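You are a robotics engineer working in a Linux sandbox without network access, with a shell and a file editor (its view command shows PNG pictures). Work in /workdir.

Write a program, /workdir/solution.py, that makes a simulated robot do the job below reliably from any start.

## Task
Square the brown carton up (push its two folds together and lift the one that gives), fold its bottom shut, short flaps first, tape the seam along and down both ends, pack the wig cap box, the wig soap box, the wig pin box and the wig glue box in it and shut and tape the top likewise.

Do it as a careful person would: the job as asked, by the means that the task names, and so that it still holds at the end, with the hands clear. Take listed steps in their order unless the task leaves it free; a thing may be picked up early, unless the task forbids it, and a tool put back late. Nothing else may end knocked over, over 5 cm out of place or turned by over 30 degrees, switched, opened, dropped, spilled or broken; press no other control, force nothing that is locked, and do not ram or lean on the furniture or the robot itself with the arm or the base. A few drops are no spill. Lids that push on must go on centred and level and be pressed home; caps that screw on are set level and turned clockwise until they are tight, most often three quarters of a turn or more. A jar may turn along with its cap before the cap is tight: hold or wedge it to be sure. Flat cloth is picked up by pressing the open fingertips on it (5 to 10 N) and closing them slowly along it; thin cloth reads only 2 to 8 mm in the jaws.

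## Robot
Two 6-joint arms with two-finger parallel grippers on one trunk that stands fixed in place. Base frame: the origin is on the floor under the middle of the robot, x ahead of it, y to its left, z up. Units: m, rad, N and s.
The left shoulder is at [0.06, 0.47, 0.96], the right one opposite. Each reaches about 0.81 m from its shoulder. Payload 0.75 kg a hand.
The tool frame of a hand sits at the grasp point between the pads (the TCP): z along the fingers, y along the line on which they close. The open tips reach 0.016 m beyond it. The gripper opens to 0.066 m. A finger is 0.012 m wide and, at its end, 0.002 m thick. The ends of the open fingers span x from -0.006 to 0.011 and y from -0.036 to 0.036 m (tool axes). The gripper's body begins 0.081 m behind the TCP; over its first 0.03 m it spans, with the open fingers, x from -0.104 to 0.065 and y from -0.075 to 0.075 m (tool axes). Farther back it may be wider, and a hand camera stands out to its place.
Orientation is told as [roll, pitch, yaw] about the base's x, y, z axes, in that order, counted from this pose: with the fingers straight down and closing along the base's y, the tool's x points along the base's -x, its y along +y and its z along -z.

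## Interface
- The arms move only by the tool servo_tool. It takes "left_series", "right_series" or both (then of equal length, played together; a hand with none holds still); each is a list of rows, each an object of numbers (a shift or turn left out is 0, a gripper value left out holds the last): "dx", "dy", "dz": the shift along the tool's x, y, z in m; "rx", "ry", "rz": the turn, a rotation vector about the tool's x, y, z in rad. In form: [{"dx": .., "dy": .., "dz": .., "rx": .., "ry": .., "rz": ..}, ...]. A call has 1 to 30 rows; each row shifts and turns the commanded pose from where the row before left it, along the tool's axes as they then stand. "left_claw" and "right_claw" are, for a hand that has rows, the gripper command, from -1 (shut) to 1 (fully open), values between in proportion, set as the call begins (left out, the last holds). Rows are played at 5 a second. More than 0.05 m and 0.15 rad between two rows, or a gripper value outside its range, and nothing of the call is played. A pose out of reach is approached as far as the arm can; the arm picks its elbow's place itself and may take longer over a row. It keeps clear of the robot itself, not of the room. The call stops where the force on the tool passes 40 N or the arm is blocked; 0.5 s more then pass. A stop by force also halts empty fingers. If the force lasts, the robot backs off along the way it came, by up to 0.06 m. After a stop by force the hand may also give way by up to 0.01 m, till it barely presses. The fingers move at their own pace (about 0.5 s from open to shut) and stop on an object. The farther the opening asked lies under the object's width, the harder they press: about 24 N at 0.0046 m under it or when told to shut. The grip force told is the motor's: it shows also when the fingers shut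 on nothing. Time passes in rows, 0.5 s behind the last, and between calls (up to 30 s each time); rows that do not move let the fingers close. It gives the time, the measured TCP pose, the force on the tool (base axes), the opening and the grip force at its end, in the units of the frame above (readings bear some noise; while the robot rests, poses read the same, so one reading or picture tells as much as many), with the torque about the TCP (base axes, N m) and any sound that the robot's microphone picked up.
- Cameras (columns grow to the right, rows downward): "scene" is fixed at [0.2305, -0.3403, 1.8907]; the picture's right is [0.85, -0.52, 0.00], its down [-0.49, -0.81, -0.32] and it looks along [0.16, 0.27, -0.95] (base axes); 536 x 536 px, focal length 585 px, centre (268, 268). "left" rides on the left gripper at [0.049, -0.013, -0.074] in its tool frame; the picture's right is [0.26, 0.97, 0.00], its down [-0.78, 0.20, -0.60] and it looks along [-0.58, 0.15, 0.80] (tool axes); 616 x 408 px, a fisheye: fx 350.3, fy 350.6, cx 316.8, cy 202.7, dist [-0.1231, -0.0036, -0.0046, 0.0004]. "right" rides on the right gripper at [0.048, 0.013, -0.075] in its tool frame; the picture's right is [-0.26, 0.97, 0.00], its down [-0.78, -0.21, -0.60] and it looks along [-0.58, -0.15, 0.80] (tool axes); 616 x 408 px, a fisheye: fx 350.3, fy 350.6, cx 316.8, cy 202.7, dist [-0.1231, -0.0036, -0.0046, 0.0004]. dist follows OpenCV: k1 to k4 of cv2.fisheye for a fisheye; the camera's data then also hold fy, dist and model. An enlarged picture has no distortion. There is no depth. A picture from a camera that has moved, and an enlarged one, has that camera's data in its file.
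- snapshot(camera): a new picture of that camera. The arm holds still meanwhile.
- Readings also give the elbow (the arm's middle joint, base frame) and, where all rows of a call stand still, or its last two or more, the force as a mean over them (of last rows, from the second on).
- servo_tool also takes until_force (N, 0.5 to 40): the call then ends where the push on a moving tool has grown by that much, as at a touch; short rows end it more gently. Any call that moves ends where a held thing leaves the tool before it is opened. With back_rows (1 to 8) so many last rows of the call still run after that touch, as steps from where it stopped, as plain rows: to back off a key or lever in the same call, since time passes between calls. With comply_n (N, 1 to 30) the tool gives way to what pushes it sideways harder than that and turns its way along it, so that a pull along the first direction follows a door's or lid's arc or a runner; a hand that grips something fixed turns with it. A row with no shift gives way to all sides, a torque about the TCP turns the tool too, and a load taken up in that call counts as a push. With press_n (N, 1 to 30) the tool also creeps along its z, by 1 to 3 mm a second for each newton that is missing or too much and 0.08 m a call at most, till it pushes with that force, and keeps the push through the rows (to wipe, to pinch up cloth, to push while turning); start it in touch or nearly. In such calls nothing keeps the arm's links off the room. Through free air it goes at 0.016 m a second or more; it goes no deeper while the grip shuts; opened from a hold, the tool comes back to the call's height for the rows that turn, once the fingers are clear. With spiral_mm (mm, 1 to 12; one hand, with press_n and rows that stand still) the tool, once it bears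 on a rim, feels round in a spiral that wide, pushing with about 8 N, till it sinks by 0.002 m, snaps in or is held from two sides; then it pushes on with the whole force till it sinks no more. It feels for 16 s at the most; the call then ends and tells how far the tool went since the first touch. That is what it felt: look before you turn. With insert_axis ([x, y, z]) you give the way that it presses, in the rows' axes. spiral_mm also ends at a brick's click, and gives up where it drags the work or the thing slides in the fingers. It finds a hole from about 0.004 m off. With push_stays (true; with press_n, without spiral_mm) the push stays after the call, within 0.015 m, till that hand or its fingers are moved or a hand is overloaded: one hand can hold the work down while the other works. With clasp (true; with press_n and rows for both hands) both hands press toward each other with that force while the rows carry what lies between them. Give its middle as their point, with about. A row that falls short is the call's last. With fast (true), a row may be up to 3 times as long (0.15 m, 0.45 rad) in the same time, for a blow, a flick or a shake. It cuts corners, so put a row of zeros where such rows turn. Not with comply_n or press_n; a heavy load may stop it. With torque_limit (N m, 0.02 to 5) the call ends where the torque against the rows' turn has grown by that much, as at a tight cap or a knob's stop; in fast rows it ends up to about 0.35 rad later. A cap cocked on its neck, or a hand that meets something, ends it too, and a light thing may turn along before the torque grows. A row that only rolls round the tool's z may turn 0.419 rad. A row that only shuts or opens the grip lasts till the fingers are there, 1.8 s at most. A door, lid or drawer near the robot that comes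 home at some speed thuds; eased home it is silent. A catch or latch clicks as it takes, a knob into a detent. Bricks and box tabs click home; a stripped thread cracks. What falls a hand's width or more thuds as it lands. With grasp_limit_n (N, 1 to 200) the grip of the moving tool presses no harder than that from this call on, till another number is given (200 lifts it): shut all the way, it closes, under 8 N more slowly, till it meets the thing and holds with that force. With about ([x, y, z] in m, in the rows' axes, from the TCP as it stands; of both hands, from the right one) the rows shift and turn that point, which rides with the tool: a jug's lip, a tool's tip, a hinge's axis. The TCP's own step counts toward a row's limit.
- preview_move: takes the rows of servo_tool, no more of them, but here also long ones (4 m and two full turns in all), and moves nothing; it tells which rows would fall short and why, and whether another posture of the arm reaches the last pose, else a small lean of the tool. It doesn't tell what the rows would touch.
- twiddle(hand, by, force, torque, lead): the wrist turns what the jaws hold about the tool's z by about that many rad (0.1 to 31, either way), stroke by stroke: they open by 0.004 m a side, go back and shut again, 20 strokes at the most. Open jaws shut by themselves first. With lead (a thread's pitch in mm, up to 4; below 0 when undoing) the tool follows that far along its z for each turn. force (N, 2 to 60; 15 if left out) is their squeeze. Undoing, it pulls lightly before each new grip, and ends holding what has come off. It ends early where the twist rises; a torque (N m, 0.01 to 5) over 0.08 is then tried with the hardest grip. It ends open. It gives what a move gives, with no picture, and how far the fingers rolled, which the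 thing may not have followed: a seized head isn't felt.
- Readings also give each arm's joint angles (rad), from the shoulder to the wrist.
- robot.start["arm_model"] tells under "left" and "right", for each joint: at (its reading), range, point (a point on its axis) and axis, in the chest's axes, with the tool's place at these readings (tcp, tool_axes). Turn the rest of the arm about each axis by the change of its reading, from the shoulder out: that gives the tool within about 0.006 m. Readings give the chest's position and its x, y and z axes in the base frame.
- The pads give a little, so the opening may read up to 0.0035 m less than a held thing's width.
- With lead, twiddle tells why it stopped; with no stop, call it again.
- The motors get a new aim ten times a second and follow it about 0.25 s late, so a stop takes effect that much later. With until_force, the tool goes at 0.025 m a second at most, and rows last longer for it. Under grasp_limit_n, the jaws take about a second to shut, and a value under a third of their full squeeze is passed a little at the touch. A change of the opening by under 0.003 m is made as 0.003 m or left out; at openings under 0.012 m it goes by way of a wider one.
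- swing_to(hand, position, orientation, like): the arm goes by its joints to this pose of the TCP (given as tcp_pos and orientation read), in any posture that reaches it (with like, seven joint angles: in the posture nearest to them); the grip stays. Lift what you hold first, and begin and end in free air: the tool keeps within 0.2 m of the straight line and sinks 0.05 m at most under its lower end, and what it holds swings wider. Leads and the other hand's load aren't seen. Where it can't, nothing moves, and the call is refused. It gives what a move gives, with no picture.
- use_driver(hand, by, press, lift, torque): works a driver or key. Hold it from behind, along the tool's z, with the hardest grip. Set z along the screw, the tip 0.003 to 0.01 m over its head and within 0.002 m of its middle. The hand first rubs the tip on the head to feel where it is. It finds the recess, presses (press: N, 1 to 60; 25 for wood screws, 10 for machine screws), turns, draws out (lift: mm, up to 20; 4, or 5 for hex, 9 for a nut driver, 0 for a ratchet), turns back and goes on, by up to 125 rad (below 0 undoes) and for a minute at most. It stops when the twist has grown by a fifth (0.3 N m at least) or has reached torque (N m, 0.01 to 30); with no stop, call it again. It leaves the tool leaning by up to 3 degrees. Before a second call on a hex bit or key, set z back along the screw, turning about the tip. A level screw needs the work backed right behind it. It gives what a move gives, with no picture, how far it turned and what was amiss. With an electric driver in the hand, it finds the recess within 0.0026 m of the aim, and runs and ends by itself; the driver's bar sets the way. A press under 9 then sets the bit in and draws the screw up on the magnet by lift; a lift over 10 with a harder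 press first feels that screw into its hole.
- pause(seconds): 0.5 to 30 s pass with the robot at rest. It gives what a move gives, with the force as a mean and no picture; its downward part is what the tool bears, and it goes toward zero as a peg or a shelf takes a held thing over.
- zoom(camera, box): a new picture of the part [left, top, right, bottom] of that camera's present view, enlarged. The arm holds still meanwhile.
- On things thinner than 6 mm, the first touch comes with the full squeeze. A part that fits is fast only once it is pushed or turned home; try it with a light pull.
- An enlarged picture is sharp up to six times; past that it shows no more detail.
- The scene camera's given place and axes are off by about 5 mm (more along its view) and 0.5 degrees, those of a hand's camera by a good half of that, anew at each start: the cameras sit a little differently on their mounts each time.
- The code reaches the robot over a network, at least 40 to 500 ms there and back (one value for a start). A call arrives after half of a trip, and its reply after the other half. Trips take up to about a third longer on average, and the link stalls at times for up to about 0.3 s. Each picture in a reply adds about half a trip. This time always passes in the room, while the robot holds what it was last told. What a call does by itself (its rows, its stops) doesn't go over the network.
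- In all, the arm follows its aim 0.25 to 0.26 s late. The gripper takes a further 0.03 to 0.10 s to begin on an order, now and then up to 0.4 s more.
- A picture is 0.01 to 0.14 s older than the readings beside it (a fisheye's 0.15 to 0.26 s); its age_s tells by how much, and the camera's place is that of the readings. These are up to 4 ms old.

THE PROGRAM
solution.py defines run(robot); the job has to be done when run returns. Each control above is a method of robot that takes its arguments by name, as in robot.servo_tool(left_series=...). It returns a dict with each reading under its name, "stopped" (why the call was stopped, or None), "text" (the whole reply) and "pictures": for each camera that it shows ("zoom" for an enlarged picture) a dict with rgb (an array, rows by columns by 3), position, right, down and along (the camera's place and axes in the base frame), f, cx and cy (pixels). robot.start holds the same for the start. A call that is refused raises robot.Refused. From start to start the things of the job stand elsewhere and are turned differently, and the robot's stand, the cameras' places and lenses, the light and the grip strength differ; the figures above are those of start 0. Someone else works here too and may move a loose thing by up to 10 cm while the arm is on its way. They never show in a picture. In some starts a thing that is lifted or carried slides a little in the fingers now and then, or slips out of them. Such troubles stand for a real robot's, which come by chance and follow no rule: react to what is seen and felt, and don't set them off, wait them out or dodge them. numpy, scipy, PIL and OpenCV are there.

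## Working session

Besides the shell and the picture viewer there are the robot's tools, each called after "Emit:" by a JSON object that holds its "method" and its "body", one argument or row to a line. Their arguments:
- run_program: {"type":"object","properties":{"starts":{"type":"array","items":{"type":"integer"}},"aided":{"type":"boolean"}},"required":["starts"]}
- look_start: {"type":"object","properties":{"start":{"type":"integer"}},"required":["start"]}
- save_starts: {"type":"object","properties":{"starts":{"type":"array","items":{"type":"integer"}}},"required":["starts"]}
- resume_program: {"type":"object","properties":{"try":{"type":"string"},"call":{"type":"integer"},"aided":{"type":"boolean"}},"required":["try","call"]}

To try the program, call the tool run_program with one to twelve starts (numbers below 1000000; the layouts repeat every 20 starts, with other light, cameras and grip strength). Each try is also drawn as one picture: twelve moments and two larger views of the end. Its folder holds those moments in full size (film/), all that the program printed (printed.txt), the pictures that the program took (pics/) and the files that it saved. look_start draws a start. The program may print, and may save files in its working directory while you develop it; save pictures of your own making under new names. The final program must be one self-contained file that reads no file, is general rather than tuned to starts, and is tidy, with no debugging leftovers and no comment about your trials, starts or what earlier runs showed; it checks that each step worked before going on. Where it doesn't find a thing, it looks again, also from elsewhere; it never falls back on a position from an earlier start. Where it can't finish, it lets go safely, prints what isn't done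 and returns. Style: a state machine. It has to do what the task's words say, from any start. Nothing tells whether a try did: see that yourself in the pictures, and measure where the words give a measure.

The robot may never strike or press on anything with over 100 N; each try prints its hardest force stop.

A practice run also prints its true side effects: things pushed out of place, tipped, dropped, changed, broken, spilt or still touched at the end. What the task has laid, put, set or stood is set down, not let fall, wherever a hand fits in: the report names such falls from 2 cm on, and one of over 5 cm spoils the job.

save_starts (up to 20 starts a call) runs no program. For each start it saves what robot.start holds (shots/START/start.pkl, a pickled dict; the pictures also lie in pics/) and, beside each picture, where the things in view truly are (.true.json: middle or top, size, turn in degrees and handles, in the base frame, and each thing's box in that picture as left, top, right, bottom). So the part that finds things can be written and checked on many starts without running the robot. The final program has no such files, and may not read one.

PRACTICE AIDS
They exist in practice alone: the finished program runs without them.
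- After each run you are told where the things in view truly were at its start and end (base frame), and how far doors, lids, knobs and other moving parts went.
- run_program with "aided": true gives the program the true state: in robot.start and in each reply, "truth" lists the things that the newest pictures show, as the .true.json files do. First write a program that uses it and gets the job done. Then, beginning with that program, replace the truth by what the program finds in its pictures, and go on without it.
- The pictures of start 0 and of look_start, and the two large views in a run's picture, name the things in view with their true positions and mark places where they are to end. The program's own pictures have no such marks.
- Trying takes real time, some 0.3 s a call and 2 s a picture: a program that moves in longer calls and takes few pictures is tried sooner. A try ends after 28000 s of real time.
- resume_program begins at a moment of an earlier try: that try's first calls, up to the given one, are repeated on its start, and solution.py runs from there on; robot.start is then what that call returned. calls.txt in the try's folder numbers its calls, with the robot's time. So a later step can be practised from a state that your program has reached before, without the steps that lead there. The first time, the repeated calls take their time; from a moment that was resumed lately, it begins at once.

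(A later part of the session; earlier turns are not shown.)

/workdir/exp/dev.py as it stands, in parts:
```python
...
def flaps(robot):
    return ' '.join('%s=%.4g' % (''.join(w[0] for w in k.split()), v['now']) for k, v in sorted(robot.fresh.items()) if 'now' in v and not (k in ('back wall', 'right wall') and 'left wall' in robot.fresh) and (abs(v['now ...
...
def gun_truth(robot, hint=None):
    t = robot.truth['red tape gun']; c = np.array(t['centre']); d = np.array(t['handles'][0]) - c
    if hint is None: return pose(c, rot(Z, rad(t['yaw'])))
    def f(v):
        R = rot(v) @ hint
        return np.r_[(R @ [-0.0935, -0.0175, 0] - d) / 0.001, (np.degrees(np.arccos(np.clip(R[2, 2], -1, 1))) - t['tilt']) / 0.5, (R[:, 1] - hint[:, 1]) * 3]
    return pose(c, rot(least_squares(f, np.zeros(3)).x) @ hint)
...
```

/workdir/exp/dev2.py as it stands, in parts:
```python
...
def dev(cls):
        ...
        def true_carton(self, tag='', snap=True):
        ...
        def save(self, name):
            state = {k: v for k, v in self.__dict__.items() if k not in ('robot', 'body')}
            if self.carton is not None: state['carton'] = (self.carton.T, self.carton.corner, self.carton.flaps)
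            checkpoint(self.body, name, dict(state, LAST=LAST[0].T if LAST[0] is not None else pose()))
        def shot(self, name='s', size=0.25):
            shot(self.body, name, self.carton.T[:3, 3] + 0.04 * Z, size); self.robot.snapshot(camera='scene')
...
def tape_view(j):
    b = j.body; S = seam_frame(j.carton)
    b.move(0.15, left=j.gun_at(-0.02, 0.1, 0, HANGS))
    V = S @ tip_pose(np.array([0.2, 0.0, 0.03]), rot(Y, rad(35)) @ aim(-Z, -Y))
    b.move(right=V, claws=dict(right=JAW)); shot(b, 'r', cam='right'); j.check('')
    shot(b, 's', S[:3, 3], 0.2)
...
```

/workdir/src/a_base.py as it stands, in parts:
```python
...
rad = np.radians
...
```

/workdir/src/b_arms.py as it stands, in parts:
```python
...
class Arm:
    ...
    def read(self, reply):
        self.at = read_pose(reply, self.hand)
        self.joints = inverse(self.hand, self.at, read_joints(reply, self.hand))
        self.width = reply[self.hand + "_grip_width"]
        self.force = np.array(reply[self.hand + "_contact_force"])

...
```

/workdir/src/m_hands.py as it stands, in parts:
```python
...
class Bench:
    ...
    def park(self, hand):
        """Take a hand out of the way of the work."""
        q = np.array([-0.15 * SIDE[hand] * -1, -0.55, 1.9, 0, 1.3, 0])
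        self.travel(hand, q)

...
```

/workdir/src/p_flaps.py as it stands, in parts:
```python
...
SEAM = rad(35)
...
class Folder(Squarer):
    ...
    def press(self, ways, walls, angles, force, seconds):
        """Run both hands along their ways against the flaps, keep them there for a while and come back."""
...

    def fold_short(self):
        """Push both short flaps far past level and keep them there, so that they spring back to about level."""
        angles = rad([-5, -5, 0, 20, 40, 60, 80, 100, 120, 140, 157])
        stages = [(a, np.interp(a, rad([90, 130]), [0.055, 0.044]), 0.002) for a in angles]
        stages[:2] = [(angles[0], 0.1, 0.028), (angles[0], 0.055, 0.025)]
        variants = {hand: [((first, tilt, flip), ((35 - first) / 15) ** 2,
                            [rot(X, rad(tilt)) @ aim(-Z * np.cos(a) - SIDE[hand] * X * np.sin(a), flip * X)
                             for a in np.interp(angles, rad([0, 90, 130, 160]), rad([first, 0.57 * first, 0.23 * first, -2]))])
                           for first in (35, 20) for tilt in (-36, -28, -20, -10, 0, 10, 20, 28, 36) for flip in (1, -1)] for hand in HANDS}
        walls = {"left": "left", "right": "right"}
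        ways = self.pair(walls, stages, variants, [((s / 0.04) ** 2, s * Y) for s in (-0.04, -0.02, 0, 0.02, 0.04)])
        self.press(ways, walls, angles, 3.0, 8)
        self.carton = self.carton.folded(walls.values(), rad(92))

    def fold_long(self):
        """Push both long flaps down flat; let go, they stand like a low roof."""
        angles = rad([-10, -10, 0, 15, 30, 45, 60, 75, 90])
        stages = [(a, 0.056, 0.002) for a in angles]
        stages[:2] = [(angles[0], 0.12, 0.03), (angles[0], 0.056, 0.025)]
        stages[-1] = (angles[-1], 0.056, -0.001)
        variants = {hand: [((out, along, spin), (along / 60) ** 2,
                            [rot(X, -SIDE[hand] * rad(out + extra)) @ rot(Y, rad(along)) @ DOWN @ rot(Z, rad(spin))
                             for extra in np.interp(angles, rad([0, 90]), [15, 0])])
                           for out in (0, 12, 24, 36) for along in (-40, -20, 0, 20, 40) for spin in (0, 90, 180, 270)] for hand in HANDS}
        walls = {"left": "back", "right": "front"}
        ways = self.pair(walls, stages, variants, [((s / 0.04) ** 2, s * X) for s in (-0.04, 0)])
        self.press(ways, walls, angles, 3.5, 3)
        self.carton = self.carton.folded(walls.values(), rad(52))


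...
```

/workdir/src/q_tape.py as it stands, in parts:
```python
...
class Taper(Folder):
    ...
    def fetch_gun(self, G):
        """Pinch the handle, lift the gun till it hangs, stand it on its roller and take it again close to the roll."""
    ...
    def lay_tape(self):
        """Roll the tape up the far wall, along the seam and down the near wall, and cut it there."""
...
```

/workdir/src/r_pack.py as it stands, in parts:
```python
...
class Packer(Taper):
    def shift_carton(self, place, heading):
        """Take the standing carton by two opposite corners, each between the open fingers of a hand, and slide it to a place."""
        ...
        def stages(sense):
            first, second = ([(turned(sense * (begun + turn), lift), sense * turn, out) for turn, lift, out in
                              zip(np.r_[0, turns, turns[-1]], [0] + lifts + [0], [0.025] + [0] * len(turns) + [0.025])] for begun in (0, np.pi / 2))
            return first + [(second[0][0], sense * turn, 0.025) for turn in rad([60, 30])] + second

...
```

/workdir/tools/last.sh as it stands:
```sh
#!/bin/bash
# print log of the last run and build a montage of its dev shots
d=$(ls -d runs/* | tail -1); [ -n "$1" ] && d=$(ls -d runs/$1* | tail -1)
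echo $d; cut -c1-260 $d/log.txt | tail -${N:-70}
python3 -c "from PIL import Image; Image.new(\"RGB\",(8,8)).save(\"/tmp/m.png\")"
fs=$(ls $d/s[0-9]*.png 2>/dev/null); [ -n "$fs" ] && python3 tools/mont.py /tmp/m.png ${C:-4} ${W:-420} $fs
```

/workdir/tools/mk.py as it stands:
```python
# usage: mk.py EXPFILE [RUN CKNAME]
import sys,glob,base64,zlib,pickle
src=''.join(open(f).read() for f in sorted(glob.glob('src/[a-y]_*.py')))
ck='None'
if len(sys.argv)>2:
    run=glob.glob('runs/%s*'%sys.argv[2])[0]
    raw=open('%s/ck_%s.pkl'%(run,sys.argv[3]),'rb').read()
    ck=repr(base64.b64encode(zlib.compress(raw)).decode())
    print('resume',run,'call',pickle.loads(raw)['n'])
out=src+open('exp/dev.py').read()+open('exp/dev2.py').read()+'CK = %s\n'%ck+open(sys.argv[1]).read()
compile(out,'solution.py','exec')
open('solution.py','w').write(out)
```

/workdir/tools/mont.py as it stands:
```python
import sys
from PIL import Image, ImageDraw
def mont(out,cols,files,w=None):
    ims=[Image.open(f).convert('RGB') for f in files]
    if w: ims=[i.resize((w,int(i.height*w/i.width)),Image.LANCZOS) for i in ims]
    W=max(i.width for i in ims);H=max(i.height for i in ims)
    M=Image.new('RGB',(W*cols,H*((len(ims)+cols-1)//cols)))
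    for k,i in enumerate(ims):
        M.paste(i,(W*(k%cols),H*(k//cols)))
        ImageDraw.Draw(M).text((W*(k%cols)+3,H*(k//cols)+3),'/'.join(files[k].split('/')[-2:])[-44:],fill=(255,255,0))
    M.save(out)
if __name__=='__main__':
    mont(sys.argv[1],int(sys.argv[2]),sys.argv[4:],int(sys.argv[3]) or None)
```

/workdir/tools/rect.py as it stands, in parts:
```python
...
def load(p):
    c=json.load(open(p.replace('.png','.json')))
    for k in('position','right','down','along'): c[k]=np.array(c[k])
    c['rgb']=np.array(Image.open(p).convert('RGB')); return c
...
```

```bash
cd /workdir && N=130 C=2 W=600 tools/last.sh | cut -c1-190
```

```text
runs/080_start9
    right (40, 80, 180) cost 1.0 gap 27 graze 11 [0.84 0.66 1.69 1.58 0.41 1.19] [0.91 0.33 2.4  2.68 0.48 0.24]
    travel right 2.6 2
[182 t310] clasped L 500,257,822 m -3,-4,-2 F 10,0,0 w60 R 387,43,824 m 0,1,2 F -9,-11,7 w60
     carton 443,157,792 ex az-162 el0 ez 0,0,100 corner 87.5 bottom 90,90,90,92 top 1,0,0,1 (err 1 n11)
[183 t313] slid L 478,78,823 m -5,-3,-1 F -19,12,2 w60 R 299,-81,823 m 2,2,2 F 10,11,-10 w60
     carton 387,6,792 ex az173 el0 ez 0,0,100 corner 87.5 bottom 90,90,90,92 top 1,0,0,1 (err 1 n11)
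[185 t314] shifted L 494,108,825 m 0,-1,1 F 19,-12,-7 w60 R 286,-111,820 m 0,-1,-2 F 7,12,-10 w60
     carton 386,6,792 ex az172 el-0 ez 0,0,100 corner 87.5 bottom 90,90,90,92 top 1,0,0,1 (err 1 n11)
    right (25, 0, 270) cost 0.8 gap 48 graze inf [ 0.84  0.39  1.39  0.28  1.01 -0.71] [ 0.71  0.16  1.74  0.36  0.93 -0.9 ]
    travel right 2.2 2
    left (25, 0, 270) cost 1.2 gap 34 graze inf [-0.77  0.45  1.29 -0.38  1.16 -2.1 ] [-0.6   0.29  1.56 -0.43  1.12 -1.89]
    travel left 3.1 3
[193 t332] inside L 393,56,907 m 0,0,0 F 3,-2,6 w0 R 380,-46,908 m 0,0,1 F 2,4,7 w0
     carton 386,5,793 ex az173 el0 ez 0,0,100 corner 87.5 bottom 90,90,90,92 top 1,0,0,1 (err 1 n11)
[194 t334] spread L 404,136,875 m 0,-5,5 F 3,-5,11 w0 R 370,-124,878 m 2,6,9 F 5,9,11 w0
     carton 383,0,792 ex az175 el0 ez 0,0,100 corner 87.5 bottom 90,90,90,92 top -71,0,-76,1 (err 1 n10)
[196 t336] spread L 404,143,969 m 0,0,2 F -2,-1,-9 w0 R 367,-134,967 m 0,-2,0 F -2,0,-9 w0
     carton 381,-2,792 ex az176 el0 ez 0,0,100 corner 87.5 bottom 90,90,90,92 top -34,0,-37,1 (err 1 n9)
    travel left 0.5 2
== checkpoint spread 199
    right (18, -8) cost 0.7 gap 18 graze inf [ 0.71  0.17  2.21  0.51  0.67 -1.1 ] [ 0.71  0.34  2.24  0.68  0.51 -1.31]
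    travel right 1.0 3
[204 t346] down L 341,512,1136 m -1,1,-1 F 7,-1,3 w0 R 280,-199,778 m 0,0,-1 F 3,2,6 w66
     carton 381,-2,792 ex az176 el-0 ez 0,0,100 corner 87.5 bottom 90,90,90,91 top -34,0,-37,1 (err 1 n11)
     wig cap box in carton -88,-207,-31 in tool 9,-1,15 yaw -97.0 tilt 0 foot [0.744, 0.778]
[206 t350] lifted L 341,512,1135 m -2,1,-2 F 7,0,2 w0 R 280,-199,837 m 0,0,-2 F -2,-1,-12 w52
     carton 381,-2,792 ex az176 el-0 ez 0,0,100 corner 87.5 bottom 90,90,90,91 top -34,0,-37,1 (err 1 n11)
     wig cap box in carton -90,-207,29 in tool 8,1,14 yaw -96.0 tilt 0 foot [0.804, 0.838]
    right (14, 8) cost 1.1 gap 10 graze inf [ 0.89  0.55  1.13  0.23  1.16 -0.66] [ 0.94  0.87  1.12  0.16  0.95 -0.63]
    travel right 2.0 2
[208 t354] over L 340,512,1135 m -2,1,-2 F 6,1,2 w0 R 381,-4,977 m 0,0,0 F -14,-18,-5 w52
     carton 381,-2,792 ex az176 el-0 ez 0,0,100 corner 87.5 bottom 90,90,90,91 top -34,0,-37,1 (err 1 n11)
     wig cap box in carton -2,-2,167 in tool 7,2,17 yaw -94.0 tilt 10 foot [0.934, 0.985]
[209 t357] in L 340,512,1135 m -2,1,-2 F 5,0,2 w0 R 383,15,817 m 0,0,-1 F -13,-20,3 w52
     carton 381,-2,792 ex az176 el-0 ez 0,0,100 corner 87.5 bottom 90,90,90,91 top -34,0,-37,1 (err 1 n11)
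     wig cap box in carton -2,14,8 in tool 8,2,16 yaw -94.0 tilt 9 foot [0.778, 0.823]
[210 t358] low L 340,512,1135 m -2,1,-2 F 5,0,2 w0 R 383,16,789 m 0,0,-2 F -16,-21,3 w52
     carton 381,-2,792 ex az176 el-0 ez 0,0,100 corner 87.5 bottom 90,90,90,91 top -34,0,-37,1 (err 1 n11)
     wig cap box in carton -2,15,-20 in tool 7,2,16 yaw -94.0 tilt 10 foot [0.748, 0.796]
[211 t359] let go L 340,512,1135 m -2,1,-2 F 4,0,2 w0 R 384,16,789 m 1,0,-2 F -9,-12,4 w64
     carton 381,-2,792 ex az176 el-0 ez 0,0,100 corner 87.5 bottom 90,90,90,91 top -34,0,-37,1 (err 1 n11)
     wig cap box in carton 0,14,-31 in tool 11,0,26 yaw -94.0 tilt 0 foot [0.744, 0.778]
[212 t361] out L 340,512,1135 m -2,1,-2 F 4,1,1 w0 R 381,0,968 m -1,0,-1 F -2,-2,-10 w64
     carton 381,-2,792 ex az176 el-0 ez 0,0,100 corner 87.5 bottom 90,90,90,91 top -34,0,-37,1 (err 1 n11)
     wig cap box in carton 0,14,-31 in tool 66,-2,197 yaw -94.0 tilt 0 foot [0.744, 0.778]
[213 t361]  L 340,512,1135 m -2,1,-2 F 4,1,1 w0 R 381,0,968 m -1,0,-1 F -2,-2,-10 w64
     carton 381,-2,792 ex az176 el-0 ez 0,0,100 corner 87.5 bottom 90,90,90,91 top -34,0,-37,1 (err 1 n11)
    right (18, 0) cost 0.5 gap 18 graze inf [ 0.6   0.28  2.04  0.4   0.66 -1.19] [ 0.6   0.43  2.06  0.52  0.5  -1.33]
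    travel right 1.0 3
[217 t368] down L 340,512,1136 m -3,1,-1 F 2,1,-2 w0 R 364,-205,778 m 0,1,1 F 4,3,6 w64
     carton 381,-2,792 ex az176 el-0 ez 0,0,100 corner 87.5 bottom 90,90,90,91 top -34,0,-37,1 (err 1 n11)
     wig soap box OLD in carton -2,-208,-32 in tool 9,-1,16 yaw -95.0 tilt 0 foot [0.744, 0.776]
[219 t371] lifted L 339,512,1136 m -3,1,-1 F 2,1,1 w0 R 363,-207,835 m -1,-1,-2 F -2,-1,-12 w56
     carton 381,-2,792 ex az176 el-0 ez 0,0,100 corner 87.5 bottom 90,90,90,91 top -34,0,-37,1 (err 1 n11)
     wig soap box OLD in carton -2,-208,-32 in tool 25,-1,71 yaw -95.0 tilt 0 foot [0.744, 0.776]
    right (14, 8) cost 2.1 gap 8 graze inf [ 0.9   0.55  1.14  0.23  1.15 -0.66] [ 0.96  0.87  1.15 -0.29  0.73 -0.4 ]
    travel right 2.0 2
[221 t376] over L 339,512,1136 m -3,1,-1 F 2,2,0 w0 R 382,-3,974 m 0,0,0 F -15,-21,-7 w56
     carton 381,-2,792 ex az176 el-0 ez 0,0,100 corner 87.5 bottom 90,90,90,91 top -34,0,-37,1 (err 1 n11)
     wig soap box OLD in carton -2,-208,-32 in tool 273,3,118 yaw -95.0 tilt 0 foot [0.744, 0.776]
[222 t378] in L 339,512,1136 m -3,1,-1 F 2,1,0 w0 R 436,16,833 m -1,0,-1 F 4,5,5 w56
     carton 381,-2,792 ex az176 el-0 ez 0,0,100 corner 87.5 bottom 90,90,90,91 top -34,0,-37,1 (err 1 n11)
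     wig soap box OLD in carton -2,-208,-32 in tool 234,78,-9 yaw -95.0 tilt 0 foot [0.744, 0.776]
[223 t380] low L 339,512,1136 m -3,1,0 F 2,2,1 w0 R 444,16,797 m 0,0,1 F -13,-18,6 w56
     carton 381,-2,792 ex az176 el0 ez 0,0,100 corner 87.5 bottom 90,90,90,91 top -34,0,-37,1 (err 1 n11)
     wig soap box OLD in carton -2,-208,-32 in tool 225,72,-46 yaw -95.0 tilt 0 foot [0.744, 0.776]
[224 t381] let go L 339,512,1136 m -3,1,0 F 2,1,0 w0 R 446,16,799 m 3,0,3 F -6,-11,5 w66
     carton 380,-2,792 ex az176 el-0 ez 0,0,100 corner 87.5 bottom 90,90,90,90 top -34,0,-37,1 (err 1 n11)
     wig soap box OLD in carton 1,-208,-32 in tool 226,74,-47 yaw -95.0 tilt 0 foot [0.744, 0.776]
[225 t384] out L 339,512,1137 m -3,1,0 F 2,1,0 w0 R 381,-2,966 m -1,-2,-1 F -1,-2,-10 w66
     carton 380,-2,792 ex az176 el-0 ez 0,0,100 corner 87.5 bottom 90,90,90,90 top -34,0,-37,1 (err 1 n11)
     wig soap box OLD in carton 1,-208,-32 in tool 270,0,112 yaw -95.0 tilt 0 foot [0.744, 0.776]
[226 t384]  L 339,512,1137 m -3,1,0 F 2,1,0 w0 R 381,-2,966 m -1,-2,-1 F -1,-2,-10 w66
     carton 380,-2,792 ex az176 el-0 ez 0,0,100 corner 87.5 bottom 90,90,90,90 top -34,0,-37,1 (err 1 n11)
    right (18, 0) cost 0.4 gap 17 graze inf [ 0.47  0.46  1.74  0.38  0.8  -1.27] [ 0.47  0.59  1.77  0.44  0.67 -1.36]
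    travel right 1.0 3
[230 t391] down L 339,512,1137 m -4,0,0 F 3,1,0 w0 R 446,-213,774 m 0,0,1 F 4,2,6 w66
     carton 380,-2,792 ex az176 el-0 ez 0,0,100 corner 87.5 bottom 90,90,90,90 top -34,0,-37,1 (err 1 n10)
     wig pin box OLD in carton 83,-209,-34 in tool 8,0,15 yaw -94.0 tilt 0 foot [0.744, 0.772]
[232 t395] lifted L 339,512,1137 m -4,0,0 F 1,1,0 w0 R 446,-212,833 m 0,1,0 F -2,-2,-11 w45
     carton 380,-2,792 ex az176 el-0 ez 0,0,100 corner 87.5 bottom 90,90,90,90 top -34,0,-37,1 (err 1 n10)
     wig pin box OLD in carton 83,-209,-34 in tool 27,0,70 yaw -94.0 tilt 0 foot [0.744, 0.772]
    right (14, 8) cost 1.8 gap 9 graze inf [ 0.9   0.55  1.15  0.23  1.13 -0.66] [ 0.93  0.93  1.05  0.49  1.19 -0.71]
    travel right 1.0 3
[234 t399] over L 339,512,1137 m -4,0,0 F 2,0,0 w0 R 380,-3,971 m 0,0,0 F -14,-19,-6 w45
     carton 380,-2,792 ex az176 el-0 ez 0,0,100 corner 87.5 bottom 90,90,90,90 top -34,0,-37,1 (err 1 n11)
     wig pin box OLD in carton 83,-209,-34 in tool 274,-81,116 yaw -94.0 tilt 0 foot [0.744, 0.772]
[235 t402] in L 339,512,1137 m -4,1,0 F 1,0,1 w0 R 329,23,826 m 0,-1,-2 F -19,-22,1 w45
     carton 380,-2,792 ex az176 el-0 ez 0,0,100 corner 87.5 bottom 90,90,90,90 top -34,0,-37,1 (err 1 n11)
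     wig pin box OLD in carton 83,-209,-34 in tool 226,-151,-44 yaw -94.0 tilt 0 foot [0.744, 0.772]
[236 t404] low L 339,512,1137 m -4,1,0 F 2,1,1 w0 R 321,26,790 m -1,1,0 F 3,6,5 w45
     carton 380,-1,792 ex az176 el-0 ez 0,0,100 corner 87.5 bottom 90,90,90,90 top -34,0,-37,1 (err 1 n11)
     wig pin box OLD in carton 83,-209,-34 in tool 219,-145,-80 yaw -94.0 tilt 0 foot [0.744, 0.772]
[237 t405] let go L 339,512,1137 m -4,1,0 F 2,0,1 w0 R 320,26,788 m -2,1,-2 F -3,-6,6 w56
     carton 380,-1,792 ex az176 el-0 ez 0,0,100 corner 87.5 bottom 90,90,90,90 top -34,0,-37,1 (err 1 n11)
     wig pin box OLD in carton 83,-209,-34 in tool 218,-145,-82 yaw -94.0 tilt 0 foot [0.744, 0.772]
[238 t408] out L 339,512,1137 m -4,1,0 F 1,0,0 w0 R 380,0,962 m 1,0,-1 F -2,-1,-9 w56
     carton 380,-1,792 ex az176 el-0 ez 0,0,100 corner 87.5 bottom 90,90,90,90 top -34,0,-37,1 (err 1 n11)
     wig pin box OLD in carton 83,-209,-34 in tool 271,-82,110 yaw -94.0 tilt 0 foot [0.744, 0.772]
[239 t408]  L 339,512,1137 m -4,1,0 F 1,0,0 w0 R 380,0,962 m 1,0,-1 F -2,-1,-9 w56
     carton 380,-1,792 ex az176 el0 ez 0,0,100 corner 87.5 bottom 90,90,90,90 top -34,0,-37,1 (err 1 n10)
    right (18, 0) cost 0.2 gap 30 graze inf [ 0.39  0.64  1.42  0.34  0.98 -1.32] [ 0.39  0.75  1.44  0.38  0.86 -1.38]
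    travel right 1.0 3
[243 t415] down L 338,512,1137 m -4,1,0 F 1,1,-1 w0 R 517,-218,775 m 0,0,0 F 5,3,5 w56
     carton 380,-1,792 ex az175 el0 ez 0,0,100 corner 87.5 bottom 90,90,90,90 top -34,0,-37,1 (err 1 n9)
     wig glue box in carton 154,-209,-33 in tool 8,0,14 yaw -92.0 tilt 0 foot [0.744, 0.774]
[245 t420] lifted L 338,512,1137 m -4,1,0 F 0,0,1 w0 R 517,-221,835 m 0,-2,-1 F -4,-1,-10 w35
     carton 380,-1,792 ex az175 el0 ez 0,0,100 corner 87.5 bottom 90,90,90,90 top -34,0,-37,1 (err 1 n9)
     wig glue box in carton 153,-210,29 in tool 7,1,12 yaw -90.0 tilt 1 foot [0.806, 0.836]
    right (22, 0) cost 0.3 gap 16 graze inf [ 0.9   0.55  1.14  0.23  1.14 -0.66] [ 0.92  0.76  1.26  0.28  0.82 -0.74]
    travel right 1.0 3
[247 t424] over L 338,512,1137 m -4,1,0 F 1,0,0 w0 R 379,-3,973 m 0,0,0 F -14,-18,-5 w35
     carton 380,-1,792 ex az176 el0 ez 0,0,100 corner 87.5 bottom 90,90,90,90 top -34,0,-37,1 (err 1 n10)
     wig glue box in carton -3,-2,166 in tool 6,2,14 yaw -93.0 tilt 6 foot [0.938, 0.978]
[248 t426] in L 338,512,1137 m -4,1,0 F 1,0,1 w0 R 381,18,848 m 0,0,0 F 1,1,4 w35
     carton 380,-1,792 ex az176 el-0 ez 0,0,100 corner 87.5 bottom 90,90,90,90 top -34,0,-37,1 (err 1 n10)
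     wig glue box in carton -3,19,41 in tool 7,3,14 yaw -92.0 tilt 5 foot [0.814, 0.852]
[249 t427] low L 338,512,1137 m -4,1,0 F 0,0,0 w0 R 380,18,820 m -1,0,-1 F 3,3,6 w35
     carton 380,-1,792 ex az176 el0 ez 0,0,100 corner 87.5 bottom 90,90,90,90 top -34,0,-37,1 (err 1 n10)
     wig glue box in carton -4,18,13 in tool 7,3,13 yaw -92.0 tilt 5 foot [0.785, 0.824]
[250 t428] let go L 338,512,1137 m -4,1,0 F 0,-1,1 w0 R 379,18,818 m -2,0,-2 F 3,3,4 w47
     carton 380,-1,792 ex az176 el0 ez 0,0,100 corner 87.5 bottom 90,90,90,90 top -34,0,-37,1 (err 1 n10)
     wig glue box in carton -4,20,1 in tool 9,2,24 yaw -92.0 tilt 0 foot [0.778, 0.808]
[251 t430] out L 338,512,1137 m -4,1,0 F 0,-1,0 w0 R 380,1,964 m -1,0,-1 F -2,-1,-8 w47
     carton 380,-1,792 ex az176 el0 ez 0,0,100 corner 87.5 bottom 90,90,90,90 top -34,0,-37,1 (err 1 n10)
     wig glue box in carton -4,20,1 in tool 47,5,165 yaw -92.0 tilt 0 foot [0.778, 0.808]
[252 t430]  L 338,512,1137 m -4,1,0 F 0,-1,0 w0 R 380,1,964 m -1,0,-1 F -2,-1,-8 w47
     carton 380,-1,792 ex az176 el0 ez 0,0,100 corner 87.5 bottom 90,90,90,90 top -34,0,-37,1 (err 1 n10)
    travel right 0.5 2
== checkpoint packed 255
```

```bash
cd /workdir
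python3 - <<'E'
p='/workdir/src/p_flaps.py'; s=open(p).read()
s=s.replace('''    def fold_short(self):
        """Push both short flaps far past level and keep them there, so that they spring back to about level."""
        angles = rad([-5, -5, 0, 20, 40, 60, 80, 100, 120, 140, 157])''','''    def fold_short(self, deepest=157, seconds=8):
        """Push both short flaps far past level and keep them there, so that they spring back to about level."""
        angles = rad([-5, -5, 0, 20, 40, 60, 80, 100, 120, 136, deepest])''')
s=s.replace("self.press(ways, walls, angles, 3.0, 8)","self.press(ways, walls, angles, 3.0, seconds)")
s=s.replace('''        stages[:2] = [(angles[0], 0.12, 0.03), (angles[0], 0.056, 0.025)]''','''        wide = 0.025 + 0.06 * np.sin(max(0, -self.carton.flaps[[4, 6]].min()))
        stages[:2] = [(angles[0], 0.11, wide + 0.005), (angles[0], 0.056, wide)]''')
open(p,'w').write(s)
E
cat > exp/v2.py <<'E'
def run(robot):
    j = dev(Packer)(robot); b = j.body; r = j.robot
    k = j.true_carton('start')
    j.shift_carton([0.39, 0.105], SEAM + rad(5))
    j.true_carton('shifted'); j.save('shifted')
    j.fold_short(150, 18)
    j.true_carton('short'); j.save('short')
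    j.fold_long()
    j.true_carton('long'); j.shot(); j.save('long')
    j.park('right')
    j.fetch_gun(gun_truth(r)); j.true_carton('gun'); j.save('gun')
    j.lay_tape(); tape_view(j); j.save('taped')
E
python3 tools/mk.py exp/v2.py 080 packed; cp /tmp/m.png /tmp/m0.png
```

```text
resume runs/080_start9 call 255
```

Emit:
{"method": "resume_program", "body": {
  "try": "080_start9",
  "call": 255,
  "aided": true
}}

```text
start 9: the program crashed; ended at 458 s after 14 calls; force stops 0; side effects: none; picture: runs/081_start9/film.png
truly, at the start (base frame, m): brown carton middle [0.4, 0.165, 0.742], turned -90.0 degrees; wig cap box middle [0.278, -0.202, 0.761], turned -97.0 degrees; brown carton inside top [0.355, 0.165, 0.818], turned -90.0 degrees; wig soap box middle [0.364, -0.209, 0.76], turned -95.0 degrees; wig pin box middle [0.446, -0.216, 0.758], turned -94.0 degrees; wig glue box middle [0.517, -0.222, 0.759], turned -92.0 degrees; brown carton left bottom flap middle [0.315, 0.2, 0.748], turned to 0.0 degrees (shut 90.0, open 0.0); brown carton front bottom flap middle [0.311, 0.165, 0.742], turned to 0.0 degrees (shut 90.0, open 0.0); brown carton left wall middle [0.4, 0.2, 0.748], turned to 2.0 degrees (shut 90.0, open 0.0); brown carton back bottom flap middle [0.311, 0.015, 0.751], turned to 0.0 degrees (shut 90.0, open 0.0); order tray middle [0.398, -0.212, 0.745], turned -95.0 degrees; brown carton back wall middle [0.4, 0.015, 0.751], turned to 178.0 degrees (shut 90.0, open 0.0); brown carton left top flap middle [0.485, 0.2, 0.748], turned to 0.0 degrees (shut 90.0, open 0.0); brown carton front top flap middle [0.489, 0.165, 0.742], turned to 0.0 degrees (shut 90.0, open 0.0); brown carton back top flap middle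 [0.489, 0.015, 0.751], turned to 0.0 degrees (shut 90.0, open 0.0); red tape gun middle [0.401, 0.418, 0.773], turned -4.0 degrees
truly, at the end (base frame, m): brown carton middle [0.417, 0.151, 0.792], turned -21.0 degrees; wig cap box middle [0.406, 0.087, 0.761], turned -108.0 degrees; wig soap box middle [0.467, 0.07, 0.763], turned -111.0 degrees; wig pin box middle [0.332, 0.119, 0.761], turned -108.0 degrees; wig glue box middle [0.396, 0.098, 0.793], turned -108.0 degrees; brown carton left top flap middle [0.288, 0.118, 0.877], turned to -0.0 degrees (shut 90.0, open 0.0); brown carton front top flap middle [0.424, 0.171, 0.875], turned to -34.4 degrees (shut 90.0, open 0.0); brown carton left wall middle [0.288, 0.118, 0.792], turned to 87.5 degrees (shut 90.0, open 0.0); brown carton front bottom flap middle [0.403, 0.115, 0.742], turned to 90.3 degrees (shut 90.0, open 0.0); packing tray middle [0.405, 0.411, 0.745], turned -95.0 degrees; red tape gun middle [0.386, 0.425, 0.773], turned 0.0 degrees; brown carton left bottom flap middle [0.324, 0.106, 0.746], turned to 90.0 degrees (shut 90.0, open 0.0); brown carton back top flap middle [0.36, -0.016, 0.873], turned to -37.2 degrees (shut 90.0, open 0.0); brown carton right bottom flap middle [0.461, 0.051, 0.746], turned to 90.0 degrees (shut 90.0, open 0.0); brown carton right wall middle [0.497, 0.039, 0.792], turned to 87.5 degrees (shut 90.0, open 0.0); brown carton right top flap middle [0.496, 0.039, 0.877], turned to 1.2 degrees (shut 90.0, open 0.0)
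truly, parts that move: brown carton left bottom flap turns from 90 (shut) to 0 (open) degrees: 0 at the start, 0 to 90.2 on the way, 90 at the end; brown carton front bottom flap turns from 90 (shut) to 0 (open) degrees: 0 at the start, 0 to 90.3 on the way, 90.3 at the end; brown carton left wall turns from 90 (shut) to 0 (open) degrees: 2 at the start, 2 to 87.5 on the way, 87.5 at the end; brown carton back bottom flap turns from 90 (shut) to 0 (open) degrees: 0 at the start, 0 to 90.3 on the way, 90.3 at the end; brown carton back wall turns from 90 (shut) to 0 (open) degrees: 178 at the start, 92.5 to 178 on the way, 92.5 at the end; brown carton left top flap turns from 90 (shut) to 0 (open) degrees: 0 at the start, 0 to 0 on the way, -0 at the end; brown carton front top flap turns from 90 (shut) to 0 (open) degrees: 0 at the start, -71.3 to 1.1 on the way, -34.4 at the end; brown carton back top flap turns from 90 (shut) to 0 (open) degrees: 0 at the start, -76.3 to 0.4 on the way, -37.2 at the end
Traceback (most recent call last):
  File "solution.py", line 1450, in run
    j.fold_short(150, 18)
    ~~~~~~~~~~~~^^^^^^^^^
  File "solution.py", line 872, in fold_short
    self.press(ways, walls, angles, 3.0, seconds)
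    ~~~~~~~~~~^^^^^^^^^^^^^^^^^^^^^^^^^^^^^^^^^^^
  File "solution.py", line 846, in press
    self.enter(way, 0.0)
    ~~~~~~~~~~^^^^^^^^^^
  File "solution.py", line 652, in enter
    raise Trouble("the %s hand can't get at its work" % way.hand)
<run_path>.Trouble: the left hand can't get at its work
```

```bash
cd /workdir && N=130 C=3 W=420 tools/last.sh | cut -c1-200
```

```text
runs/081_start9
[256 t433] start L 338,512,1137 m -4,0,0 F 1,0,1 w0 R 343,-511,1137 m 0,0,0 F 12,-1,8 w47
     carton 380,-2,792 ex az176 el0 ez 0,0,100 corner 87.5 bottom 90,90,90,90 top -34,0,-37,1 (err 0 n0)
    left (40, 80, 0) cost 1.7 gap 21 graze 12 [-0.43  0.98  1.04 -0.91  1.31  1.93] [-0.16  0.57  1.87 -1.07  1.07  2.32]
    travel left 2.1 2
    right (40, 80, 0) cost 4.6 gap 6 graze 9 [ 1.03  0.32  2.42 -0.14 -0.47  0.07] [ 0.81  0.51  1.99 -1.26 -0.46  0.83]
    travel right 15.8 3
[262 t446] clasped L 476,70,822 m -4,-4,0 F -13,10,6 w60 R 282,-78,822 m 1,-1,0 F -7,-13,5 w60
     carton 379,0,792 ex az172 el-0 ez 0,0,100 corner 87.5 bottom 90,90,90,90 top -34,0,-37,1 (err 1 n11)
[263 t449] slid L 427,222,823 m -3,-3,2 F 12,-4,-9 w60 R 350,-15,821 m 0,0,0 F -11,-14,7 w60
     carton 392,78,792 ex az159 el-0 ez 0,0,100 corner 87.5 bottom 90,90,90,90 top -34,0,-37,1 (err 1 n10)
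[265 t450] shifted L 433,254,822 m -1,-1,1 F 13,-3,-9 w60 R 347,-44,821 m 1,1,0 F 10,13,-9 w60
     carton 392,78,792 ex az159 el-0 ez 0,0,100 corner 87.5 bottom 90,90,90,90 top -34,0,-37,1 (err 1 n10)
== checkpoint shifted 265
    right (20, 28, -1) cost 14.2 gap -0 graze -0 [ 1.4   0.84  0.73 -0.47  1.2   0.37] [ 1.16  0.89  1.05  0.03  0.71 -0.07]
    travel right 2.8 3
    left (20, -36, -1) cost 281.4 gap -12 graze -5 [-0.52  1.17 -0.45 -0.71  1.98 -1.84] [-0.55  0.9   1.09 -0.69  1.13 -1.46]
```

View /tmp/m.png

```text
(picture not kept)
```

```bash
cd /workdir
ls shots/9/pics; python3 - <<'E'
import json
for cam in ('right','left'):
    d=json.load(open('/workdir/shots/9/pics/000_%s.true.json'%cam))
    print(type(d), d.keys() if isinstance(d,dict) else '')
    for t in (d if isinstance(d,list) else d['things']): print(cam,t)
print(open('/workdir/shots/9/pics/000_right.json').read())
import pickle
p=pickle.load(open('/workdir/shots/9/start.pkl','rb')); print(p['arm_model']['right']); print({k:v for k,v in p['pictures']['right'].items() if k!='rgb'})
E
python3 tools/mont.py /tmp/m.png 2 616 shots/9/pics/000_left.png shots/9/pics/000_right.png shots/13/pics/000_left.png shots/13/pics/000_right.png
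```

```text
000_left.json
000_left.png
000_left.true.json
000_right.json
000_right.png
000_right.true.json
000_scene.json
000_scene.png
000_scene.true.json
<class 'dict'> dict_keys(['time_s', 'things'])
right {'name': 'brown carton', 'centre': [0.4, 0.165, 0.742], 'size': [0.22, 0.101, 0.004], 'yaw': -90.0, 'tilt': 0, 'foot_top_z': [0.74, 0.743]}
right {'name': 'wig cap box', 'centre': [0.278, -0.202, 0.761], 'size': [0.1, 0.052, 0.034], 'yaw': -97.0, 'tilt': 0, 'foot_top_z': [0.744, 0.778], 'box': [173, -33, 290, 33]}
right {'name': 'brown carton inside', 'top': [0.355, 0.165, 0.818], 'size': [0.208, 0.138], 'yaw': -90.0}
right {'name': 'wig soap box', 'centre': [0.364, -0.209, 0.76], 'size': [0.085, 0.055, 0.032], 'yaw': -95.0, 'tilt': 0, 'foot_top_z': [0.744, 0.776], 'box': [199, 35, 295, 101]}
right {'name': 'wig pin box', 'centre': [0.446, -0.216, 0.758], 'size': [0.075, 0.045, 0.028], 'yaw': -94.0, 'tilt': 0, 'foot_top_z': [0.744, 0.772], 'box': [225, 105, 299, 158]}
right {'name': 'wig glue box', 'centre': [0.517, -0.222, 0.759], 'size': [0.09, 0.036, 0.03], 'yaw': -92.0, 'tilt': 0, 'foot_top_z': [0.744, 0.774], 'box': [236, 159, 312, 203]}
right {'name': 'brown carton left bottom flap', 'centre': [0.315, 0.2, 0.748], 'handles': [[0.285, 0.176, 0.749]], 'moves': 'turns', 'axis': [0.0, -1.0, 0.03], 'pivot': [0.353, 0.2, 0.748], 'now': 0.0, 'shut_open': [90.0, 0.0], 'box': [489, -47, 609, 79]}
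right {'name': 'brown carton front bottom flap', 'centre': [0.311, 0.165, 0.742], 'handles': [[0.281, 0.201, 0.742]], 'moves': 'turns', 'axis': [0.0, 1.0, 0.0], 'pivot': [0.349, 0.165, 0.742], 'now': 0.0, 'shut_open': [90.0, 0.0], 'box': [486, -50, 608, 76]}
right {'name': 'brown carton left wall', 'centre': [0.4, 0.2, 0.748], 'moves': 'turns', 'axis': [-1.0, 0.0, 0.0], 'pivot': [0.4, 0.125, 0.749], 'now': 2.0, 'shut_open': [90.0, 0.0], 'box': [501, 3, 608, 126]}
right {'name': 'brown carton back bottom flap', 'centre': [0.311, 0.015, 0.751], 'handles': [[0.281, -0.021, 0.751]], 'moves': 'turns', 'axis': [0.0, -1.0, 0.0], 'pivot': [0.349, 0.015, 0.751], 'now': 0.0, 'shut_open': [90.0, 0.0], 'box': [338, -63, 548, 68]}
right {'name': 'order tray', 'centre': [0.398, -0.212, 0.745], 'size': [0.15, 0.32, 0.01], 'yaw': -95.0, 'tilt': 0, 'foot_top_z': [0.74, 0.75], 'box': [142, -46, 336, 204]}
right {'name': 'brown carton back wall', 'centre': [0.4, 0.015, 0.751], 'moves': 'turns', 'axis': [-1.0, 0.0, 0.0], 'pivot': [0.4, -0.095, 0.749], 'now': 178.0, 'shut_open': [90.0, 0.0], 'box': [348, -6, 548, 134]}
right {'name': 'brown carton left top flap', 'centre': [0.485, 0.2, 0.748], 'handles': [[0.515, 0.2, 0.748]], 'moves': 'turns', 'axis': [0.0, 1.0, -0.03], 'pivot': [0.447, 0.2, 0.748], 'now': 0.0, 'shut_open': [90.0, 0.0], 'box': [518, 75, 595, 146]}
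right {'name': 'brown carton front top flap', 'centre': [0.489, 0.165, 0.742], 'handles': [[0.519, 0.165, 0.742]], 'moves': 'turns', 'axis': [0.0, -1.0, 0.0], 'pivot': [0.451, 0.165, 0.742], 'now': 0.0, 'shut_open': [90.0, 0.0], 'box': [521, 100, 583, 143]}
right {'name': 'brown carton back top flap', 'centre': [0.489, 0.015, 0.751], 'handles': [[0.519, 0.015, 0.751]], 'moves': 'turns', 'axis': [0.0, 1.0, 0.0], 'pivot': [0.451, 0.015, 0.751], 'now': 0.0, 'shut_open': [90.0, 0.0], 'box': [368, 81, 533, 175]}
right {'name': 'red tape gun', 'centre': [0.401, 0.418, 0.773], 'size': [0.307, 0.125, 0.058], 'yaw': -4.0, 'tilt': 0, 'foot_top_z': [0.744, 0.802], 'handles': [[0.307, 0.408, 0.773]], 'box': [564, 12, 644, 165]}
<class 'dict'> dict_keys(['time_s', 'things'])
left {'name': 'brown carton', 'centre': [0.4, 0.165, 0.742], 'size': [0.22, 0.101, 0.004], 'yaw': -90.0, 'tilt': 0, 'foot_top_z': [0.74, 0.743]}
left {'name': 'wig cap box', 'centre': [0.278, -0.202, 0.761], 'size': [0.1, 0.052, 0.034], 'yaw': -97.0, 'tilt': 0, 'foot_top_z': [0.744, 0.778], 'box': [33, -66, 144, 49]}
left {'name': 'brown carton inside', 'top': [0.355, 0.165, 0.818], 'size': [0.208, 0.138], 'yaw': -90.0}
left {'name': 'wig soap box', 'centre': [0.364, -0.209, 0.76], 'size': [0.085, 0.055, 0.032], 'yaw': -95.0, 'tilt': 0, 'foot_top_z': [0.744, 0.776], 'box': [32, -6, 109, 86]}
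left {'name': 'wig pin box', 'centre': [0.446, -0.216, 0.758], 'size': [0.075, 0.045, 0.028], 'yaw': -94.0, 'tilt': 0, 'foot_top_z': [0.744, 0.772], 'box': [33, 57, 86, 123]}
left {'name': 'wig glue box', 'centre': [0.517, -0.222, 0.759], 'size': [0.09, 0.036, 0.03], 'yaw': -92.0, 'tilt': 0, 'foot_top_z': [0.744, 0.774], 'box': [32, 102, 80, 151]}
left {'name': 'brown carton left bottom flap', 'centre': [0.315, 0.2, 0.748], 'handles': [[0.285, 0.176, 0.749]], 'moves': 'turns', 'axis': [0.0, -1.0, 0.03], 'pivot': [0.353, 0.2, 0.748], 'now': 0.0, 'shut_open': [90.0, 0.0], 'box': [291, 4, 443, 108]}
left {'name': 'brown carton front bottom flap', 'centre': [0.311, 0.165, 0.742], 'handles': [[0.281, 0.201, 0.742]], 'moves': 'turns', 'axis': [0.0, 1.0, 0.0], 'pivot': [0.349, 0.165, 0.742], 'now': 0.0, 'shut_open': [90.0, 0.0], 'box': [288, -1, 439, 67]}
left {'name': 'brown carton left wall', 'centre': [0.4, 0.2, 0.748], 'moves': 'turns', 'axis': [-1.0, 0.0, 0.0], 'pivot': [0.4, 0.125, 0.749], 'now': 2.0, 'shut_open': [90.0, 0.0], 'box': [266, 63, 417, 173]}
left {'name': 'brown carton back bottom flap', 'centre': [0.311, 0.015, 0.751], 'handles': [[0.281, -0.021, 0.751]], 'moves': 'turns', 'axis': [0.0, -1.0, 0.0], 'pivot': [0.349, 0.015, 0.751], 'now': 0.0, 'shut_open': [90.0, 0.0], 'box': [107, -53, 310, 84]}
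left {'name': 'order tray', 'centre': [0.398, -0.212, 0.745], 'size': [0.15, 0.32, 0.01], 'yaw': -95.0, 'tilt': 0, 'foot_top_z': [0.74, 0.75], 'box': [7, -79, 168, 159]}
left {'name': 'brown carton back wall', 'centre': [0.4, 0.015, 0.751], 'moves': 'turns', 'axis': [-1.0, 0.0, 0.0], 'pivot': [0.4, -0.095, 0.749], 'now': 178.0, 'shut_open': [90.0, 0.0], 'box': [100, 0, 293, 152]}
left {'name': 'brown carton left top flap', 'centre': [0.485, 0.2, 0.748], 'handles': [[0.515, 0.2, 0.748]], 'moves': 'turns', 'axis': [0.0, 1.0, -0.03], 'pivot': [0.447, 0.2, 0.748], 'now': 0.0, 'shut_open': [90.0, 0.0], 'box': [254, 139, 381, 218]}
left {'name': 'brown carton front top flap', 'centre': [0.489, 0.165, 0.742], 'handles': [[0.519, 0.165, 0.742]], 'moves': 'turns', 'axis': [0.0, -1.0, 0.0], 'pivot': [0.451, 0.165, 0.742], 'now': 0.0, 'shut_open': [90.0, 0.0], 'box': [249, 138, 356, 218]}
left {'name': 'brown carton back top flap', 'centre': [0.489, 0.015, 0.751], 'handles': [[0.519, 0.015, 0.751]], 'moves': 'turns', 'axis': [0.0, 1.0, 0.0], 'pivot': [0.451, 0.015, 0.751], 'now': 0.0, 'shut_open': [90.0, 0.0], 'box': [105, 84, 264, 194]}
left {'name': 'red tape gun', 'centre': [0.401, 0.418, 0.773], 'size': [0.307, 0.125, 0.058], 'yaw': -4.0, 'tilt': 0, 'foot_top_z': [0.744, 0.802], 'handles': [[0.307, 0.408, 0.773]], 'box': [394, 58, 554, 273]}
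{"position": [0.2828, -0.112, 1.1239], "right": [0.2549, 0.9669, -0.0129], "down": [0.7806, -0.1978, 0.5929], "along": [0.5707, -0.1612, -0.8051], "f": 350.3, "cx": 316.8, "cy": 202.7, "fy": 350.6, "dist": [-0.1231, -0.0036, -0.0046, 0.0004], "model": "fisheye", "age_s": 0.217}
{'at': [0.90391, 0.28606, 0.00017, 1.22784, 0.0007, 1.64166, 0.90164], 'range': [[-3.05433, 3.05433], [-1.81514, 1.22173], [0.0, 0.0], [0.03491, 3.10669], [-3.05433, 3.05433], [-1.8326, 2.19911], [-3.05433, 3.05433]], 'point': [[0.06, -0.47, -0.048], [0.06, -0.47, 0.0], [0.06, -0.47, 0.0], [0.1477, -0.3586, 0.271], [0.2712, -0.2017, 0.2824], [0.333, -0.1233, 0.2881], [0.332, -0.1244, 0.1833]], 'axis': [[0.0, 0.0, 1.0], [-0.7857, 0.6186, 0.0], [0.0, 0.0, 0.0], [-0.7857, 0.6186, 0.0], [0.6176, 0.7844, 0.0569], [-0.7857, 0.6186, 0.0006], [-0.0091, -0.0106, -0.9999]], 'slides': [False, False, False, False, False, False, False], 'tcp': [0.3312, -0.1254, 0.0884], 'tool_axes': [[-1.0, -0.0014, 0.0084], [-0.0015, 0.9999, -0.0106], [-0.0083, -0.0106, -0.9999]]}
{'position': array([ 0.2828, -0.112 ,  1.1239]), 'right': array([ 0.2549,  0.9669, -0.0129]), 'down': array([ 0.7806, -0.1978,  0.5929]), 'along': array([ 0.5707, -0.1612, -0.8051]), 'f': 350.3, 'cx': 316.8, 'cy': 202.7, 'fy': 350.6, 'dist': array([-0.1231, -0.0036, -0.0046,  0.0004]), 'model': 'fisheye', 'age_s': 0.217}
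```

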